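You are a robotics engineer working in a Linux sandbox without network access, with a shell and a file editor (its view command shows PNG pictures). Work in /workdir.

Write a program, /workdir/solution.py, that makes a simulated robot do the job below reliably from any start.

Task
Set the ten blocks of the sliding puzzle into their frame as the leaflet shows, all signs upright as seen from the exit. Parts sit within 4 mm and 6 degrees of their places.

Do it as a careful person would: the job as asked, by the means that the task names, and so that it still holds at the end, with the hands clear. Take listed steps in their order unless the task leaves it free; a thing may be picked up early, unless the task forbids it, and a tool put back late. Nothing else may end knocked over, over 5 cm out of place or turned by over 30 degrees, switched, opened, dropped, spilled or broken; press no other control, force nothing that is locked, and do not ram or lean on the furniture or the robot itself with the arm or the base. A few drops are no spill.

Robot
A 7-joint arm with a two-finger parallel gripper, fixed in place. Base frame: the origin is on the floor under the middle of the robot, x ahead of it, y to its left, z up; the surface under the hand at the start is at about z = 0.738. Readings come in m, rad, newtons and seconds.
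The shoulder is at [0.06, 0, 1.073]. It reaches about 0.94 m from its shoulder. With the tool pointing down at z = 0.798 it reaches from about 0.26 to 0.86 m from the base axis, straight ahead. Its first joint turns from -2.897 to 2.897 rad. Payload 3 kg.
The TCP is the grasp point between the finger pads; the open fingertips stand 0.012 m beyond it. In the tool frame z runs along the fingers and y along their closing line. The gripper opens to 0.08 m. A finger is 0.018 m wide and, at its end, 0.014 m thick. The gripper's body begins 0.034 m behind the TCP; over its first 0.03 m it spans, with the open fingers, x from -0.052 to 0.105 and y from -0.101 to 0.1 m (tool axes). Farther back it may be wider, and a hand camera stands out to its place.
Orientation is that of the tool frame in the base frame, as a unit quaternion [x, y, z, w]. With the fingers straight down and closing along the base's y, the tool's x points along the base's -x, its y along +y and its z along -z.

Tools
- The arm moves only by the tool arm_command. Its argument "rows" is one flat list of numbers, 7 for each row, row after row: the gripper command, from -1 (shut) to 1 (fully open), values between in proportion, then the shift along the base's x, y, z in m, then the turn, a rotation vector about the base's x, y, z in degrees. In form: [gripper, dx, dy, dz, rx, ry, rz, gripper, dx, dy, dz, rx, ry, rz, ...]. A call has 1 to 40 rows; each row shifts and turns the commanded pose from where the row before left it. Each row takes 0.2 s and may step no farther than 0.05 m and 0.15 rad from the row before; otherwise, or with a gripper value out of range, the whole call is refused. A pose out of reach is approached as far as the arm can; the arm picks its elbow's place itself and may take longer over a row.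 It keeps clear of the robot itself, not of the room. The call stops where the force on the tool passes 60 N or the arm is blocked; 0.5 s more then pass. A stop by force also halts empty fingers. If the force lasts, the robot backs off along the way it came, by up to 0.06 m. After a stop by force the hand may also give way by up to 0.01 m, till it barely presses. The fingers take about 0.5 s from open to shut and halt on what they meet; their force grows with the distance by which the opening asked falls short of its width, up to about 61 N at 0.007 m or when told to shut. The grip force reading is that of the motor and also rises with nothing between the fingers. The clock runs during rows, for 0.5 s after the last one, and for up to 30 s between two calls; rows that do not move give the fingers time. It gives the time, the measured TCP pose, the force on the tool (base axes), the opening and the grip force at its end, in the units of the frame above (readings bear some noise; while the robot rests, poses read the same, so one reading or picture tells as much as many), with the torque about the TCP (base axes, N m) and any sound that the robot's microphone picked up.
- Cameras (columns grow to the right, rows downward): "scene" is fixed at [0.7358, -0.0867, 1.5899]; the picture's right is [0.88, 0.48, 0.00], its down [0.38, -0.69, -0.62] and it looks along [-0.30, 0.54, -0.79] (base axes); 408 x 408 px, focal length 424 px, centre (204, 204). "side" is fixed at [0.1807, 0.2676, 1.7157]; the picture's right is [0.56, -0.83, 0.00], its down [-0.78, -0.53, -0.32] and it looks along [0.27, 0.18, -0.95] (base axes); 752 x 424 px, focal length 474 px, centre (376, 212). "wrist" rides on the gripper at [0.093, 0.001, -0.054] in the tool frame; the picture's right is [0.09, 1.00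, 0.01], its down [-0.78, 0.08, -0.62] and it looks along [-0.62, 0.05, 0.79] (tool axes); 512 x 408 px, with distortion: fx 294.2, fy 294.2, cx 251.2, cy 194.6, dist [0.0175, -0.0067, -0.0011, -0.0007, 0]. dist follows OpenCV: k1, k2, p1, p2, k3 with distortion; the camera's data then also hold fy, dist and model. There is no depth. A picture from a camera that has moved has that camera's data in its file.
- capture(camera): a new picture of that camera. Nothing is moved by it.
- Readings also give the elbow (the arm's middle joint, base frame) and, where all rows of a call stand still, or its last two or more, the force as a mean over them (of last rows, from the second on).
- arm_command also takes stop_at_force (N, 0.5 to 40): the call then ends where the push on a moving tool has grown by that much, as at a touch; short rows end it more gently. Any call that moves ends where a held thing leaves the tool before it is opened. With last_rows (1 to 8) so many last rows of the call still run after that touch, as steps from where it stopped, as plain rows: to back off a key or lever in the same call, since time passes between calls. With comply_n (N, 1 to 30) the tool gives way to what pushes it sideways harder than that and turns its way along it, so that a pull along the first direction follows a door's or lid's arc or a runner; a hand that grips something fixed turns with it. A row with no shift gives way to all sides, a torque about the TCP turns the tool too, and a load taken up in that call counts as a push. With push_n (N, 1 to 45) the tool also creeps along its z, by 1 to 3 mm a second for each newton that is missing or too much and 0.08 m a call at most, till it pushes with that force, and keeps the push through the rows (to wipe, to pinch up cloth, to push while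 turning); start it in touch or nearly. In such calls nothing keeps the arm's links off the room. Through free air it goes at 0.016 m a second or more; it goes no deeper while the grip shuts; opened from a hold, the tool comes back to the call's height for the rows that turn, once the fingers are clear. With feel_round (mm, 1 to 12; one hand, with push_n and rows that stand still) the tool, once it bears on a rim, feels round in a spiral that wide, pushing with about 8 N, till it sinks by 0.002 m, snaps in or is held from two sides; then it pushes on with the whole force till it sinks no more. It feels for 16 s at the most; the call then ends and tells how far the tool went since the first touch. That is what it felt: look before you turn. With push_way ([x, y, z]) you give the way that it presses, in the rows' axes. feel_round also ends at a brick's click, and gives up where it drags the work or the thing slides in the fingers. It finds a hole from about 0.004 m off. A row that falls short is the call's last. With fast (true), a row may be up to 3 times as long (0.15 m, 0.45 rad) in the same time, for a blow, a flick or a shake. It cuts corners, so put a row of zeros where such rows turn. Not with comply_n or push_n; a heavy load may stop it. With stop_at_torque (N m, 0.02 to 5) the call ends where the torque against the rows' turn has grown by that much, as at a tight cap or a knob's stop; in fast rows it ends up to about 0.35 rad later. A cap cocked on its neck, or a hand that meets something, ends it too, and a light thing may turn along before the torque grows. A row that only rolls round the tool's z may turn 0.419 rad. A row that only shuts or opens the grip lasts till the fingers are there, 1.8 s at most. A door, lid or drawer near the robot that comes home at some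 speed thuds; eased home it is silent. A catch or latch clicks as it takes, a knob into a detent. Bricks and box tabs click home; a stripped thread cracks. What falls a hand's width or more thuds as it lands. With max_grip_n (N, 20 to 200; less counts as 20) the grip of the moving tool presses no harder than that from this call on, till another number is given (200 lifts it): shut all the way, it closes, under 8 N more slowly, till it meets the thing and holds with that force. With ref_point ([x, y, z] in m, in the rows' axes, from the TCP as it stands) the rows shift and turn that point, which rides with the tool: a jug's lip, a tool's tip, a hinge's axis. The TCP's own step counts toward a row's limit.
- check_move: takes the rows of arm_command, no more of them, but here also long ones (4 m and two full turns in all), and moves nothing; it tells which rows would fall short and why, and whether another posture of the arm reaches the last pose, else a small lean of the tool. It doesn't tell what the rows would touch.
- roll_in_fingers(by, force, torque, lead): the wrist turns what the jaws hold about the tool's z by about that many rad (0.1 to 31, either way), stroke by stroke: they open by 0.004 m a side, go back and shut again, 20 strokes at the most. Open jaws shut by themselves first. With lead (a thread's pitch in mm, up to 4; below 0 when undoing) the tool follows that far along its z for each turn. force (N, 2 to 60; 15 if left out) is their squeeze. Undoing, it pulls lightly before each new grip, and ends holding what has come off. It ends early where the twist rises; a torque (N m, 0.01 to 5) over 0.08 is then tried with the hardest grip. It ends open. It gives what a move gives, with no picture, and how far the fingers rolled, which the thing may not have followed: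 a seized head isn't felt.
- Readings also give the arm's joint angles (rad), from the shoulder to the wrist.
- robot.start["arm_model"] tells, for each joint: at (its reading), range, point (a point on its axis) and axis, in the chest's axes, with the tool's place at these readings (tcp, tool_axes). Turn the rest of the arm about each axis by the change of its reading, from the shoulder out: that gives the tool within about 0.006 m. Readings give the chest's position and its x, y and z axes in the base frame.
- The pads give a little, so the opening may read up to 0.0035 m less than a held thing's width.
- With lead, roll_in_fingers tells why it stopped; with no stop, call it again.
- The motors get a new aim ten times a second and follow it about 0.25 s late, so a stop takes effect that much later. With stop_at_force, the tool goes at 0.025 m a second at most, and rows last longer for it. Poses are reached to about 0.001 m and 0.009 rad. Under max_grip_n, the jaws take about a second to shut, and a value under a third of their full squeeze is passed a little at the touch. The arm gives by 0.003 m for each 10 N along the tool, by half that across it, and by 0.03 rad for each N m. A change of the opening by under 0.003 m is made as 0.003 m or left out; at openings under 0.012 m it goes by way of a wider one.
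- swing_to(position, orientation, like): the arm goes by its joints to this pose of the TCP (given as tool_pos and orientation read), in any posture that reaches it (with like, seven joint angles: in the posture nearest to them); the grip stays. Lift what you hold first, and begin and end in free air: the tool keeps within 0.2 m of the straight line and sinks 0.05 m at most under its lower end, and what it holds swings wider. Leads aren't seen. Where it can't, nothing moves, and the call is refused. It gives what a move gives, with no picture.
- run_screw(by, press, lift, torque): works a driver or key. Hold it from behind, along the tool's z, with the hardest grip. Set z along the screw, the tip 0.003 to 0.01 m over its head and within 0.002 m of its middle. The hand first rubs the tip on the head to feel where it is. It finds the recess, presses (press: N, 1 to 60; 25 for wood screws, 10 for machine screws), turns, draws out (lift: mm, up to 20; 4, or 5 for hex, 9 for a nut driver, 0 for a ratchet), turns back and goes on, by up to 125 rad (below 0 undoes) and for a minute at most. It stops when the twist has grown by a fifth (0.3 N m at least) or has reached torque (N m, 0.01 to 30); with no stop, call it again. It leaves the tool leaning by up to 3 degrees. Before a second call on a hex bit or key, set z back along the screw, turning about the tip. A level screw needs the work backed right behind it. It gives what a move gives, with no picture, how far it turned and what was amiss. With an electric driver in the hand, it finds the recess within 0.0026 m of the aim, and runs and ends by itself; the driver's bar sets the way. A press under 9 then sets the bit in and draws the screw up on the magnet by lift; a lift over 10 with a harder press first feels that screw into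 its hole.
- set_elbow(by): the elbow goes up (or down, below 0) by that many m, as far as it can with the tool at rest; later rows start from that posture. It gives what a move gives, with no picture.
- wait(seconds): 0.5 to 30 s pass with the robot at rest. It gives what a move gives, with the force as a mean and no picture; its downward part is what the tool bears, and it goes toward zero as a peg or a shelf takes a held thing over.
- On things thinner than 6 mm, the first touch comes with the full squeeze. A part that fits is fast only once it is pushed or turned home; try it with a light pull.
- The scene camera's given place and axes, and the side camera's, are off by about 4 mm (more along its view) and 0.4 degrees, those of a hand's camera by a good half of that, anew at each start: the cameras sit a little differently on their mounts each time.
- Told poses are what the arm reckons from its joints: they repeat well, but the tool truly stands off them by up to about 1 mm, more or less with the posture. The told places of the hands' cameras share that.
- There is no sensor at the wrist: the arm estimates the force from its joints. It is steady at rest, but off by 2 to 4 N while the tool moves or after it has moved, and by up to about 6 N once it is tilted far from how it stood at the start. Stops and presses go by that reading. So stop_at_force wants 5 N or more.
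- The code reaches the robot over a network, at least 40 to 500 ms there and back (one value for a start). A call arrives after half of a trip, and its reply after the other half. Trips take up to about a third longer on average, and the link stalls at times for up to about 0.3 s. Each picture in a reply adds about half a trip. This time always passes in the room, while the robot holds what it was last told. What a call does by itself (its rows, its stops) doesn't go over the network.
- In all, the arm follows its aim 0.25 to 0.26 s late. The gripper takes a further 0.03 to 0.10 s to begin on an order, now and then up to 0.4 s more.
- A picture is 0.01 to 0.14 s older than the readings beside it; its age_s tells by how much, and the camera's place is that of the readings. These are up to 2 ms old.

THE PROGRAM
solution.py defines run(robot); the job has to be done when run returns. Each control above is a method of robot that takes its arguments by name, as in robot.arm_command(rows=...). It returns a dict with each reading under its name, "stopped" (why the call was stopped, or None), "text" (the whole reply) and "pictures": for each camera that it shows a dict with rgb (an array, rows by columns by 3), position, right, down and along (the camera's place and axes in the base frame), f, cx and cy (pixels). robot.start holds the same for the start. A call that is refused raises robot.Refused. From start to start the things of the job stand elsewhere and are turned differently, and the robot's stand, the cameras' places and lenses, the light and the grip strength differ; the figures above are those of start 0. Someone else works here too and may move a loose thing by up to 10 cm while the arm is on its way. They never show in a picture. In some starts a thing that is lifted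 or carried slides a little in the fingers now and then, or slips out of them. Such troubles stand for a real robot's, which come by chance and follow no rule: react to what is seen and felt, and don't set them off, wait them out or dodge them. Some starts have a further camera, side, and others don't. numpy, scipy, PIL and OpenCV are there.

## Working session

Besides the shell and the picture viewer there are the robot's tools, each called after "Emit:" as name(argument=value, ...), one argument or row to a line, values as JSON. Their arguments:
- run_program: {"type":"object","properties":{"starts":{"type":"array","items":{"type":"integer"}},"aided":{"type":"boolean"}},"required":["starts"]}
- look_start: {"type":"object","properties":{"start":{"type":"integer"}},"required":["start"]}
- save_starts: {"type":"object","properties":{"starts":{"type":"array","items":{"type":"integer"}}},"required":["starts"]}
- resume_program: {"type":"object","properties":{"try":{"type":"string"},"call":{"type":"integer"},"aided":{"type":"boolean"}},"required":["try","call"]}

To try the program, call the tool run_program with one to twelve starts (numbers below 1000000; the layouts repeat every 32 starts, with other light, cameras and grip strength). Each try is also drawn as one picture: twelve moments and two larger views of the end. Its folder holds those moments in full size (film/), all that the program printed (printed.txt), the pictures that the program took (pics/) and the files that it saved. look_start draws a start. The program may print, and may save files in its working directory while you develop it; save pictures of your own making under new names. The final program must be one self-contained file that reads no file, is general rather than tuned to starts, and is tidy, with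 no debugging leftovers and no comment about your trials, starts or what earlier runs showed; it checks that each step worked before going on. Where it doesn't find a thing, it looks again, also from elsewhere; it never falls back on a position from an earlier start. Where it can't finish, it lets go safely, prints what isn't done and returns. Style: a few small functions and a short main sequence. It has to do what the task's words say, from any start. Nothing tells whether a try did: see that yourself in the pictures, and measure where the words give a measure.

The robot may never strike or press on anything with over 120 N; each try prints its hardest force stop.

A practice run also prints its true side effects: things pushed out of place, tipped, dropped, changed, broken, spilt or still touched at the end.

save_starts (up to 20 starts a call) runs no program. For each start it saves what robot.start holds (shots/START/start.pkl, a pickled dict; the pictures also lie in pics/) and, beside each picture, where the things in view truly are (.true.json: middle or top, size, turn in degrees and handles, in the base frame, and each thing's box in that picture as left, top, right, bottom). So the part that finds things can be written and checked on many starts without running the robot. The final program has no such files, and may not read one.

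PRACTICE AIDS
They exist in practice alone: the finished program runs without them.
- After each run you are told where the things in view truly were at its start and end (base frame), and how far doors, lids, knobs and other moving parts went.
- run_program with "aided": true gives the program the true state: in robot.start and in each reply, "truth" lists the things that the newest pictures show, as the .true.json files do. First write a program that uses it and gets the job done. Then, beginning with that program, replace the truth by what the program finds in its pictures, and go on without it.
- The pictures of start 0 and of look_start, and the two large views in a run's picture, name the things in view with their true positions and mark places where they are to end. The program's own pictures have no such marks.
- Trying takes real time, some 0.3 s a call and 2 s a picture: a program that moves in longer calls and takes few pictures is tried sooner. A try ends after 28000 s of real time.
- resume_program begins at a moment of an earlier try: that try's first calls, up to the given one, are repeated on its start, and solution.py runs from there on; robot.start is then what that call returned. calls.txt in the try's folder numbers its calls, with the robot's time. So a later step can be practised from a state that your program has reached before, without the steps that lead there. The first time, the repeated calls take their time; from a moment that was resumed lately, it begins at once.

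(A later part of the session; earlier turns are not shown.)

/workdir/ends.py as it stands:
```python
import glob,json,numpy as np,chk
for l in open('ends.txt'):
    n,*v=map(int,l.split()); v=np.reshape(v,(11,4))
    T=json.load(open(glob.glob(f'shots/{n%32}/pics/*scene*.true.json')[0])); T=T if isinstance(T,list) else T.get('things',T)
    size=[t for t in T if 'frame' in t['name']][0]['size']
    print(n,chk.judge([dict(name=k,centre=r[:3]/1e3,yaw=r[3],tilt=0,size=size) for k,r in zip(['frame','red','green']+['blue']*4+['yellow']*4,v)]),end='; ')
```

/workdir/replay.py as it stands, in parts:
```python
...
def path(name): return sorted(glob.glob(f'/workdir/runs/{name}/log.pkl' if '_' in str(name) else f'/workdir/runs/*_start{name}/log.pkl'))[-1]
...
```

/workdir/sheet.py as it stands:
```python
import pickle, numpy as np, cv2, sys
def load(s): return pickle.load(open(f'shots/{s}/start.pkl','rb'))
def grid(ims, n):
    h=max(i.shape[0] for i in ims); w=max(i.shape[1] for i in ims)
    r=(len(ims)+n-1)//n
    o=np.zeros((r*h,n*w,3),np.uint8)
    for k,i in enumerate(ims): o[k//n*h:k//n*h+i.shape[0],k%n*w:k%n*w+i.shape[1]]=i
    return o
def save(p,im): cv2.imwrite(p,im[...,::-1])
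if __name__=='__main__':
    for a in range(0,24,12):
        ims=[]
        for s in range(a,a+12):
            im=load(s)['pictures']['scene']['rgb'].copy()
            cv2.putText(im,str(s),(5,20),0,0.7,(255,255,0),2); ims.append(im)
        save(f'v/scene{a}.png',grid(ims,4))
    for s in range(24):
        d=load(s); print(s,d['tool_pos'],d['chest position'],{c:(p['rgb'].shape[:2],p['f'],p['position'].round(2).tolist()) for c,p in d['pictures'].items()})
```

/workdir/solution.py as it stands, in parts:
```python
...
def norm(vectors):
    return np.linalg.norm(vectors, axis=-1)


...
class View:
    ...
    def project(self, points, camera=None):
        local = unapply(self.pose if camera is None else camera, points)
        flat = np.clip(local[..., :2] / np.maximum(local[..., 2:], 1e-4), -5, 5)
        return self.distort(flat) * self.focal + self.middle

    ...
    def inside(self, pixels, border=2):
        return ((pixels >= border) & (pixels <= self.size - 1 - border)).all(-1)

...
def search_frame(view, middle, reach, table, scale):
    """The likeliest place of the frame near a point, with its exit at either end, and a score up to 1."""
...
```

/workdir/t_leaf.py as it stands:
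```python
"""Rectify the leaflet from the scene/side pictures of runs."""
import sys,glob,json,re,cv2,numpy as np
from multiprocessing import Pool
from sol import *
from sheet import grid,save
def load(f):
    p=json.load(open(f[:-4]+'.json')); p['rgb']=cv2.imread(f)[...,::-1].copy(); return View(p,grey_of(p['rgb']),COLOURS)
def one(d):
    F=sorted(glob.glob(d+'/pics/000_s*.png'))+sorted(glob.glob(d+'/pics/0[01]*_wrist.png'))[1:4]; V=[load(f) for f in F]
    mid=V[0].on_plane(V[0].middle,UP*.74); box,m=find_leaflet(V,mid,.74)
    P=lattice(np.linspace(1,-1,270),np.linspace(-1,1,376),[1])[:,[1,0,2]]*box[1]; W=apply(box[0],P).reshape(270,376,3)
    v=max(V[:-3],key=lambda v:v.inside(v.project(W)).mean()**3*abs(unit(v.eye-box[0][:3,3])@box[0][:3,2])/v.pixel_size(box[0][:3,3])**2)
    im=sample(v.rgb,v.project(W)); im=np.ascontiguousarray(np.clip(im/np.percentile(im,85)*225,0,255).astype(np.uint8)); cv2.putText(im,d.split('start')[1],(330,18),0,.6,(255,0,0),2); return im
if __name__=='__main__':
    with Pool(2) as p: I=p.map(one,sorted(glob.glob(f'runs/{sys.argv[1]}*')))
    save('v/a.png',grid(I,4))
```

```bash
cd /workdir && cut -d' ' -f1 ends.txt | tr '\n' ' '; echo; grep -q '^148 ' ends.txt || cat >> ends.txt <<'EOF'
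148 339 280 751 -40 368 316 763 -40 338 281 763 -40 365 239 763 -40 293 299 763 -40 333 346 763 -40 405 286 763 -40 264 263 763 -39 307 268 763 -40 335 203 763 -40 331 247 763 -40
149 507 -5 745 84 460 -1 756 84 506 -7 756 84 465 47 756 84 526 39 756 84 455 -47 756 84 516 -54 756 84 563 -59 756 84 573 35 756 84 535 -25 756 82 539 6 756 83
150 650 -8 741 -83 691 -3 752 -83 650 -7 752 -83 643 -52 752 -83 687 38 752 -83 632 32 752 -83 697 -45 752 -83 621 2 752 -83 600 -57 752 -83 590 26 752 -83 625 -26 752 -82
151 527 437 752 -21 542 475 762 -22 526 438 762 -21 560 411 762 -21 580 460 762 -21 485 440 762 -21 505 489 762 -21 545 374 762 -21 506 417 762 -20 470 403 762 -21 531 408 762 -20
152 336 565 757 -156 353 527 767 -156 337 566 767 -155 392 545 767 -156 292 560 767 -156 315 509 767 -156 369 596 767 -156 312 584 767 -155 352 634 767 -156 275 598 767 -156 339 597 767 -155
153 519 555 750 -39 547 589 761 -39 518 556 761 -39 476 572 761 -39 513 616 761 -40 544 517 761 -39 581 561 761 -39 448 538 761 -39 517 483 761 -39 489 542 761 -39 512 524 761 -39
154 576 226 756 -107 617 214 766 -107 577 226 766 -107 551 190 766 -107 630 254 766 -107 604 173 766 -107 576 271 766 -107 553 249 766 -108 544 221 766 -107 511 202 766 -108 535 284 766 -106
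155 325 456 757 36 298 493 769 36 324 456 769 36 335 520 769 36 262 467 769 36 370 472 769 36 296 418 769 36 330 424 769 37 397 435 769 37 355 442 769 36 322 382 769 36
156 619 -84 750 4 617 -40 761 3 618 -84 761 4 664 -94 761 4 576 -100 761 4 574 -43 761 4 660 -38 761 4 636 -112 761 4 580 -143 761 4 607 -113 761 5 667 -139 761 4
157 612 119 755 -90 654 120 765 -91 612 119 765 -90 600 77 765 -90 654 77 765 -90 655 161 765 -90 600 161 765 -90 585 133 765 -89 559 161 765 -90 585 105 765 -90 558 77 765 -90
158 551 577 756 43 518 611 767 43 550 577 767 43 526 535 767 43 596 598 767 43 554 643 767 43 484 580 767 43 558 500 767 43 628 562 767 43 561 544 767 45 583 565 767 43
159 419 549 748 -39 446 583 759 -39 419 551 759 -39 413 609 759 -39 444 511 759 -38 376 566 759 -39 480 555 759 -39 417 478 759 -38 349 531 759 -39 390 536 759 -38 412 517 759 -39
EOF
python3 ends.py | tr ';' '\n' | tail -n 22; echo; cat chk.py; ls runs/029_start154 | head -n 20; cat runs/029_start154/printed.txt; ls runs | grep '^028'
```

```text
24 25 26 27 28 29 30 31 
24 OK 1.5mm 0deg
 25 OK 2.3mm 1deg
 26 OK 2.4mm 1deg
 27 OK 2.2mm 2deg
 28 OK 1.8mm 1deg
 29 OK 1.8mm 0deg
 30 OK 2.3mm 1deg
 31 OK 1.6mm 1deg
 148 OK 1.8mm 1deg
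 149 OK 2.4mm 2deg
 150 OK 2.1mm 1deg
 151 OK 1.6mm 1deg
 152 OK 1.9mm 1deg
 153 OK 1.4mm 1deg
 154 OK 1.5mm 1deg
 155 OK 2.2mm 1deg
 156 OK 1.6mm 1deg
 157 OK 2.1mm 1deg
 158 OK 2.0mm 2deg
 159 OK 2.0mm 1deg
 
"""chk.py RUNPREFIX: per start, the end truth against the slots, with the notable log lines."""
import sys,glob,pickle,re,numpy as np
SL=[("red",0,1.5),("green",0,0),("blue",-1.5,1.5),("blue",1.5,1.5),("blue",-1.5,-.5),("blue",1.5,-.5),("yellow",-.5,-1),("yellow",.5,-1),("yellow",-1.5,-2),("yellow",1.5,-2)]
def judge(T):
    f=[t for t in T if 'frame' in t['name']]
    if not f: return 'no frame'
    f=f[0]; sc=f['size'][1]/.170; a=np.radians(f['yaw']); R=np.array([[np.cos(a),-np.sin(a)],[np.sin(a),np.cos(a)]]); D=[];Y=[]
    for k,x,y in SL:
        c=np.r_[f['centre'][:2]+R@[x,y]*.029*sc,f['centre'][2]+.011*sc]
        B=[t for t in T if k in t['name']]
        if not B: D.append(99);Y.append(99);continue
        b=min(B,key=lambda t:np.linalg.norm(t['centre']-c)); D.append(np.linalg.norm(b['centre']-c)*1e3); Y.append(max(abs((b['yaw']-f['yaw']+180)%360-180),b['tilt']))
    return ('OK ' if max(D)<4 and max(Y)<6 else 'FAIL ')+'%.1fmm %.0fdeg'%(max(D),max(Y))
if __name__=='__main__':
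  for d in sorted(glob.glob(f'runs/{sys.argv[1]}*'),key=lambda d:(d[:8],int(re.findall(r'start(\d+)',d)[0]))):
    try: st,log=pickle.load(open(d+'/log.pkl','rb'))
    except Exception as e: print(d,'no log'); continue
    O=[o for n,k,o in log if isinstance(o,dict)]; T=[o['truth'] for o in O if o.get('truth')]
    L=open(d+'/dev.txt').read().splitlines()
    print(d[5:],judge(T[-1]) if T else '-',L[-1].split('] ')[-1],'t %.0f'%max(o.get('time_s',0) for o in O),'aside',sum('ASIDE' in l for l in L))
    seen=False; ev=[]
    for l in L:
        if 'table' in l: seen=True
        if re.search('DROP|MISHAP|PUSH|examine|search|REFUSED|Error|RELOOK',l) or (seen and 'STOP' in l): ev.append(re.sub(r'stopped in row \d+: |MISHAP |the | block| \[[-\d. ,]+\]$|on tool changed.*|; .*| out of fingers','',l.replace('the ',''))[:70])
    if ev: print('    ',' '.join(ev)[:900])
calls.txt
film
film.png
pics
printed.txt
solution.py
Setback: the blue block slipped out of the fingers.
Setback: the blue block is not where it was.
Setback: the blue block is not where it was.
Setback: the blue block is not where it was.
Setback: the yellow block slipped out of the fingers.
All ten blocks are in their places.
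```

```bash
cd /workdir && for d in runs/027_* runs/029_*; do echo "== $d"; cat $d/printed.txt; done; grep -n "def search_frame" -A 30 solution.py
```

```text
== runs/027_start24
All ten blocks are in their places.
== runs/027_start25
Setback: the fingers missed the yellow block.
All ten blocks are in their places.
== runs/027_start26
All ten blocks are in their places.
== runs/027_start27
All ten blocks are in their places.
== runs/027_start28
Setback: the yellow block slipped out of the fingers.
All ten blocks are in their places.
== runs/027_start29
All ten blocks are in their places.
== runs/027_start30
All ten blocks are in their places.
== runs/027_start31
All ten blocks are in their places.
== runs/029_start148
Setback: the blue block slipped out of the fingers.
All ten blocks are in their places.
== runs/029_start149
All ten blocks are in their places.
== runs/029_start150
Setback: the blue block slipped out of the fingers.
All ten blocks are in their places.
== runs/029_start151
Setback: the blue block slipped out of the fingers.
Setback: the yellow block slipped out of the fingers.
All ten blocks are in their places.
== runs/029_start152
All ten blocks are in their places.
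== runs/029_start153
Setback: the blue block slipped out of the fingers.
Setback: the yellow block slipped out of the fingers.
Setback: the yellow block slipped out of the fingers.
All ten blocks are in their places.
== runs/029_start154
Setback: the blue block slipped out of the fingers.
Setback: the blue block is not where it was.
Setback: the blue block is not where it was.
Setback: the blue block is not where it was.
Setback: the yellow block slipped out of the fingers.
All ten blocks are in their places.
== runs/029_start155
Setback: the yellow block slipped out of the fingers.
All ten blocks are in their places.
== runs/029_start156
All ten blocks are in their places.
== runs/029_start157
Setback: the blue block is not where it was.
Setback: the yellow block slipped out of the fingers.
All ten blocks are in their places.
== runs/029_start158
Setback: the blue block slipped out of the fingers.
Setback: the blue block slipped out of the fingers.
All ten blocks are in their places.
== runs/029_start159
All ten blocks are in their places.
648:def search_frame(view, middle, reach, table, scale):
649-    """The likeliest place of the frame near a point, with its exit at either end, and a score up to 1."""
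650-    step = 3 * MM * scale
651-    ground = square_grid(reach + 0.12, step) + (*middle[:2], table + 0.9 * RIM * scale)
652-    pixels = view.project(ground)
653-    wood = sample(view.masks["frame"], pixels)
654-    filling = sample(view.masks["floor"] + 0.8 * sum(view.masks[kind] for kind in COUNT), pixels)
655-    best = (-1.0, None, None)
656-    for yaw in np.arange(0, np.pi, 5 * DEG):
657-        rails, inside, outside = frame_pattern(square_grid(0.135, 3 * MM), yaw)
658-        rim = cv2.filter2D(wood, -1, rails - inside - outside / 2, borderType=cv2.BORDER_CONSTANT)
659-        core = cv2.filter2D(filling, -1, inside - outside / 2, borderType=cv2.BORDER_CONSTANT)
660-        scores = np.sqrt(np.maximum(rim, 0) * np.maximum(core, 0)) * (norm(ground[..., :2] - middle[:2]) < reach)
661-        if scores.max() > best[0]:
662-            best = (scores.max(), ground[peak_of(scores)], yaw)
663-    score, (x, y, _), yaw = best
664-    return Body("frame", level_pose(x, y, table + scale * RIM / 2, yaw), scale), score
665-
666-
667-def exit_evidence(view, frame, boxes):
668-    """Above 0 if the bright label is at the end of the frame that is taken for its exit, below 0 if opposite."""
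669-    evidence = 0.0
670-    for end in (-1, 1):
671-        spots = [frame.world(lattice(np.r_[xs, -xs] * MM, [end * (HALF["frame"][1] - RAIL / 2)], [RIM / 2]))
672-                 for xs in (np.arange(14, 26), np.arange(36, 56))]
673-        label, rail = [sample(view.bright, view.project(points[view.shows(points, boxes)])) for points in spots]
674-        if min(len(label), len(rail)) >= 8:
675-            evidence -= end * np.clip(np.median(label) / (np.median(rail) + 0.02) - 1.6, -0.6, 0.6)
676-    return evidence
677-
678-
```

```bash
cd /workdir && cat > t_154.py <<'EOF'
from t_leaf import *
import os
def one(f):
    v=load(f); mid=np.array([.58,.255,.75])
    if not v.inside(v.project(mid[None])).all(): return None
    b,s=search_frame(v,mid,.09,.749,.965)
    P=b.pose
    return os.path.basename(f), np.round(P[:2,3]*1e3), round(np.degrees(np.arctan2(P[1,0],P[0,0]))), round(float(s),2)
if __name__=='__main__':
    F=sorted(glob.glob('runs/029_start154/pics/*.png'))
    print(len(F), [sum(k in f for f in F) for k in ('scene','side','wrist')])
    with Pool(2) as p: R=p.map(one,F)
    last=None
    for r in R:
        if r and r[3]>.45:
            if last is None or np.linalg.norm(r[1]-last[1])>8 or abs(r[2]-last[2])>6:
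                print('   prev',last); print(r)
            last=r
    print('last',last)
EOF
timeout 550 python3 t_154.py; head -n 5 runs/029_start154/calls.txt | cut -c1-200; cmp solution.py runs/029_start154/solution.py && cmp solution.py runs/027_start24/solution.py && echo same
```

```text
170 [2, 1, 167]
   prev None
('000_scene.png', array([635., 238.]), 85, 0.91)
   prev ('019_wrist.png', array([638., 232.]), 85, 0.74)
('022_wrist.png', array([629., 235.]), 85, 0.69)
   prev ('022_wrist.png', array([629., 235.]), 85, 0.69)
('033_wrist.png', array([641., 235.]), 85, 0.87)
   prev ('041_wrist.png', array([638., 235.]), 85, 0.77)
('048_wrist.png', array([574., 223.]), 70, 0.69)
   prev ('051_wrist.png', array([574., 226.]), 70, 0.76)
('063_wrist.png', array([557., 229.]), 75, 0.61)
   prev ('063_wrist.png', array([557., 229.]), 75, 0.61)
('071_wrist.png', array([609., 214.]), 75, 0.58)
   prev ('071_wrist.png', array([609., 214.]), 75, 0.58)
('077_wrist.png', array([574., 229.]), 70, 0.69)
   prev ('077_wrist.png', array([574., 229.]), 70, 0.69)
('081_wrist.png', array([603., 217.]), 75, 0.56)
   prev ('081_wrist.png', array([603., 217.]), 75, 0.56)
('087_wrist.png', array([574., 226.]), 70, 0.6)
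   prev ('135_wrist.png', array([577., 229.]), 70, 0.58)
('146_wrist.png', array([583., 217.]), 70, 0.51)
   prev ('152_wrist.png', array([580., 217.]), 70, 0.51)
('167_wrist.png', array([580., 226.]), 70, 0.64)
   prev ('167_wrist.png', array([580., 226.]), 70, 0.64)
('181_wrist.png', array([589., 223.]), 70, 0.53)
   prev ('181_wrist.png', array([589., 223.]), 70, 0.53)
('190_wrist.png', array([580., 226.]), 70, 0.62)
   prev ('211_wrist.png', array([580., 226.]), 70, 0.64)
('225_wrist.png', array([586., 220.]), 70, 0.62)
   prev ('225_wrist.png', array([586., 220.]), 70, 0.62)
('233_wrist.png', array([580., 226.]), 70, 0.63)
   prev ('246_wrist.png', array([586., 223.]), 70, 0.51)
('275_wrist.png', array([589., 235.]), 70, 0.53)
   prev ('275_wrist.png', array([589., 235.]), 70, 0.53)
('302_wrist.png', array([577., 232.]), 75, 0.5)
   prev ('327_wrist.png', array([580., 226.]), 70, 0.58)
('335_wrist.png', array([571., 226.]), 70, 0.49)
   prev ('370_wrist.png', array([580., 226.]), 70, 0.57)
('378_wrist.png', array([571., 226.]), 70, 0.53)
   prev ('378_wrist.png', array([571., 226.]), 70, 0.53)
('393_wrist.png', array([580., 226.]), 70, 0.54)
   prev ('491_wrist.png', array([574., 223.]), 70, 0.51)
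('494_wrist.png', array([566., 229.]), 70, 0.52)
   prev ('494_wrist.png', array([566., 229.]), 70, 0.52)
('507_wrist.png', array([574., 220.]), 70, 0.52)
   prev ('507_wrist.png', array([574., 220.]), 70, 0.52)
('513_wrist.png', array([577., 229.]), 70, 0.5)
   prev ('560_wrist.png', array([577., 226.]), 70, 0.57)
('566_wrist.png', array([574., 235.]), 70, 0.5)
   prev ('566_wrist.png', array([574., 235.]), 70, 0.5)
('619_wrist.png', array([577., 226.]), 70, 0.56)
last ('637_wrist.png', array([577., 226.]), 70, 0.53)
1 0.1 s capture
2 2.1 s check_move
3 3.8 s arm_command
4 4.0 s capture
5 4.4 s check_move
same
```

View /workdir/runs/029_start154/film.png

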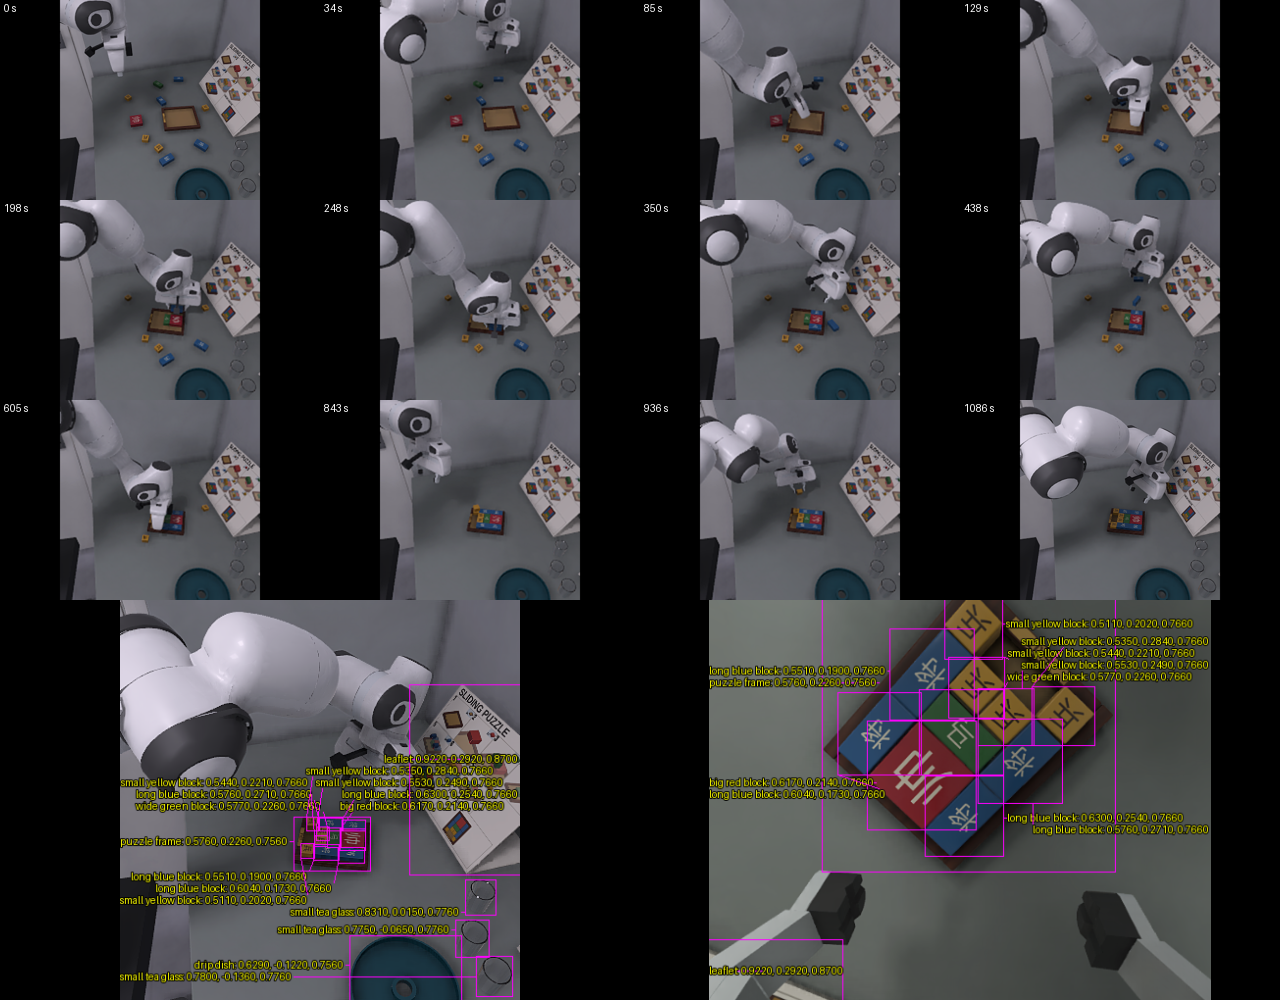

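```bash
cd /workdir && ls runs/029_start154/pics/*.png | sed -n 1,24p | xargs -n1 basename | tr '\n' ' '; echo; sed -n 28,52p runs/029_start154/calls.txt | tr '\n' ';'; python3 - <<'EOF'
import glob,json,cv2,numpy as np
F=[f for f in sorted(glob.glob('runs/029_start154/pics/*wrist.png')) if 33<=int(f.split('/')[-1][:3])<=52]
I=[]
for f in F:
    j=json.load(open(f[:-4]+'.json')); print(f[-13:],np.round(j['position'],3))
    im=cv2.imread(f); cv2.putText(im,f[-13:-10],(8,24),0,.8,(0,255,255),2); I.append(im)
while len(I)%3: I.append(np.zeros_like(I[0]))
cv2.imwrite('v/f154.png',np.vstack([np.hstack(I[i:i+3]) for i in range(0,len(I),3)]))
EOF
```

```text
000_scene.png 000_side.png 000_wrist.png 001_scene.png 004_wrist.png 008_wrist.png 011_wrist.png 015_wrist.png 019_wrist.png 022_wrist.png 026_wrist.png 029_wrist.png 033_wrist.png 037_wrist.png 041_wrist.png 044_wrist.png 048_wrist.png 051_wrist.png 063_wrist.png 067_wrist.png 071_wrist.png 077_wrist.png 081_wrist.png 087_wrist.png 
28 36.4 s capture;29 61.6 s check_move;30 64.9 s arm_command;31 65.1 s capture;32 65.7 s check_move;33 69.0 s arm_command;34 69.2 s capture;35 69.9 s check_move;36 71.2 s arm_command;37 71.4 s capture;38 72.1 s check_move;39 75.6 s arm_command;40 75.8 s capture;41 76.5 s check_move;42 80.0 s arm_command;43 80.2 s capture;44 85.2 s check_move;45 91.7 s arm_command;46 94.2 s arm_command;47 98.2 s arm_command;48 99.3 s arm_command;49 104.7 s check_move;50 107.4 s arm_command;51 107.6 s capture;52 111.4 s arm_command;033_wrist.png [0.612 0.242 1.075]
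037_wrist.png [0.633 0.263 0.923]
041_wrist.png [0.581 0.219 0.891]
044_wrist.png [0.623 0.237 0.904]
048_wrist.png [0.581 0.198 0.922]
051_wrist.png [0.599 0.22  0.954]
```

View /workdir/v/f154.png

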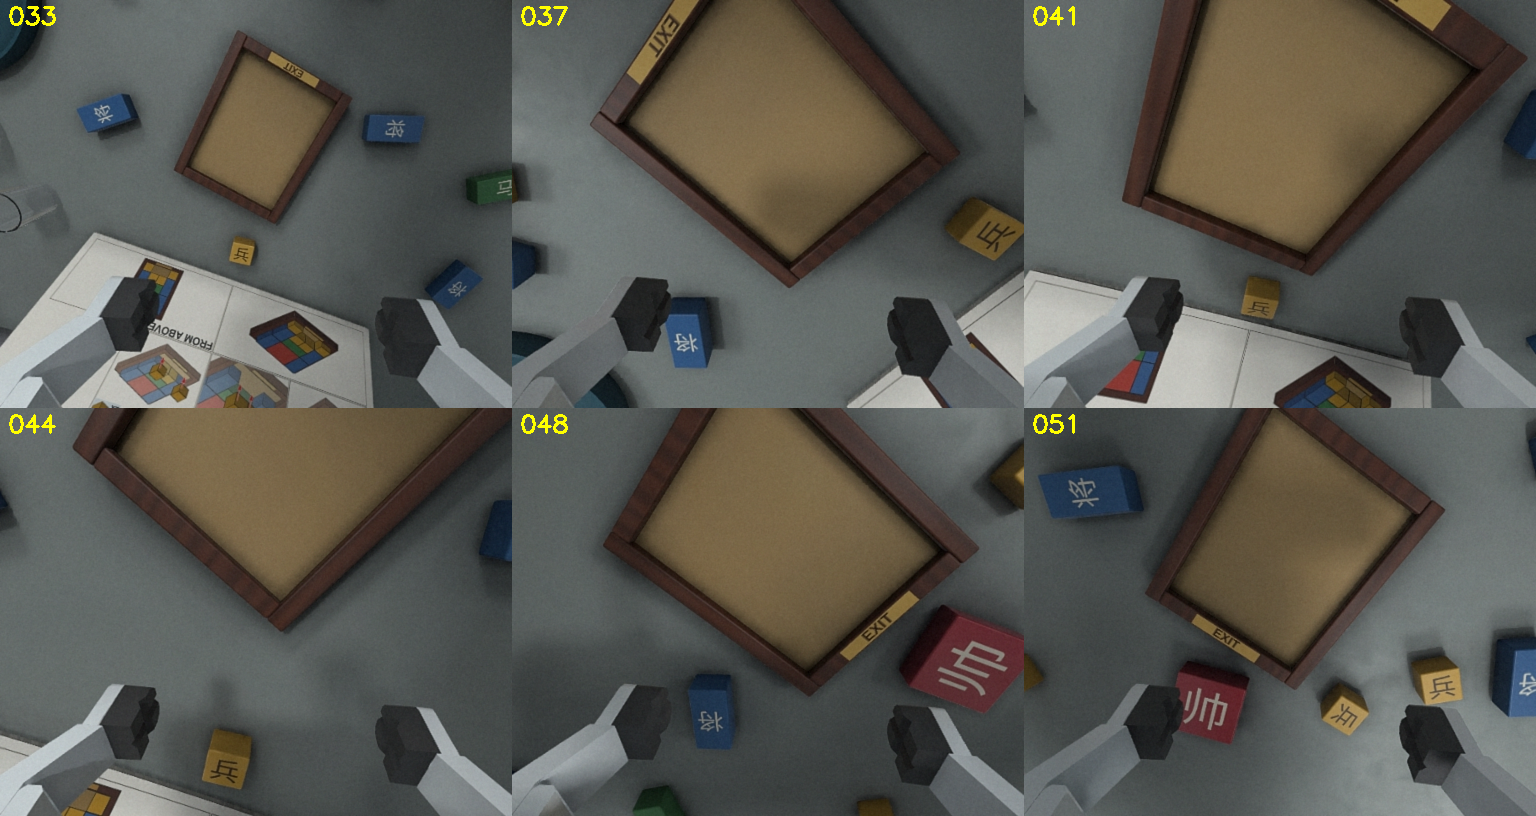

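```bash
cd /workdir && python3 - <<'EOF'
import json,numpy as np
C=np.array([[0.09,1.0,0.01],[-0.78,0.08,-0.62],[-0.62,0.05,0.79]]).T
u,_,v=np.linalg.svd(C); C=u@v
for n in ('037','041','044'):
    j=json.load(open(f'runs/029_start154/pics/{n}_wrist.json'))
    R=np.array([j['right'],j['down'],j['along']]).T@C.T; p=np.array(j['position'])-R@[0.093,0.001,-0.054]
    print(n,'tips',[np.round(p+R@[0,s*.047,.012],3) for s in (-1,1)])
EOF
python3 -m py_compile solution.py && echo compiles; grep -nE "open\(|pickle|truth|np\.load|imread|imwrite|TODO|DEBUG" solution.py; grep -nE "^import|^from" solution.py; tail -n 45 solution.py
```

```text
037 tips [array([0.626, 0.175, 0.836]), array([0.704, 0.226, 0.829])]
041 tips [array([0.683, 0.197, 0.824]), array([0.654, 0.286, 0.819])]
044 tips [array([0.702, 0.205, 0.814]), array([0.671, 0.294, 0.806])]
compiles
8:import contextlib
9:import copy
10:import functools
11:import itertools
12:from dataclasses import dataclass, replace
14:import cv2
15:import numpy as np
16:from scipy import ndimage
17:from scipy.optimize import least_squares, minimize
18:from scipy.spatial import Delaunay
19:from scipy.spatial.transform import Rotation


def resume(scene):
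    """Go on after a setback, with an empty hand and a new look at the frame and at what has tumbled."""
    free_hand(scene)
    for block in scene.blocks:
        block.sure &= resting(scene, block)
    look_at_frame(scene)
    assemble(scene)


def succeeds(step, *arguments):
    """Do a step and tell whether it went through; else say what went wrong."""
    try:
        step(*arguments)
    except (Mishap, ValueError, IndexError, cv2.error) as trouble:
        print(f"Setback: {trouble}.")
        return False
    return True


def surveyed_scene(arm):
    """The scene; where a survey fails, another is made from other angles."""
    for turn in (0, 25, -25):
        scene = Scene(arm)
        if succeeds(survey, scene, turn):
            break
    return scene


def finish(scene):
    """Leave the hand empty and clear, and tell how far the job has got."""
    if not succeeds(free_hand, scene) and scene.held:
        succeeds(lower_and_release, scene)
    left = [f"{kind} block at ({x}, {y})" for kind, x, y in scene.open_slots()]
    print(f"Not done: {', '.join(left)}." if left else "All ten blocks are in their places.")


def run(robot):
    scene = surveyed_scene(Arm(robot))
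    if scene.frame and scene.frame.sure:
        for step in [assemble] + [resume] * RETRIES:
            if succeeds(step, scene):
                break
    finish(scene)
```

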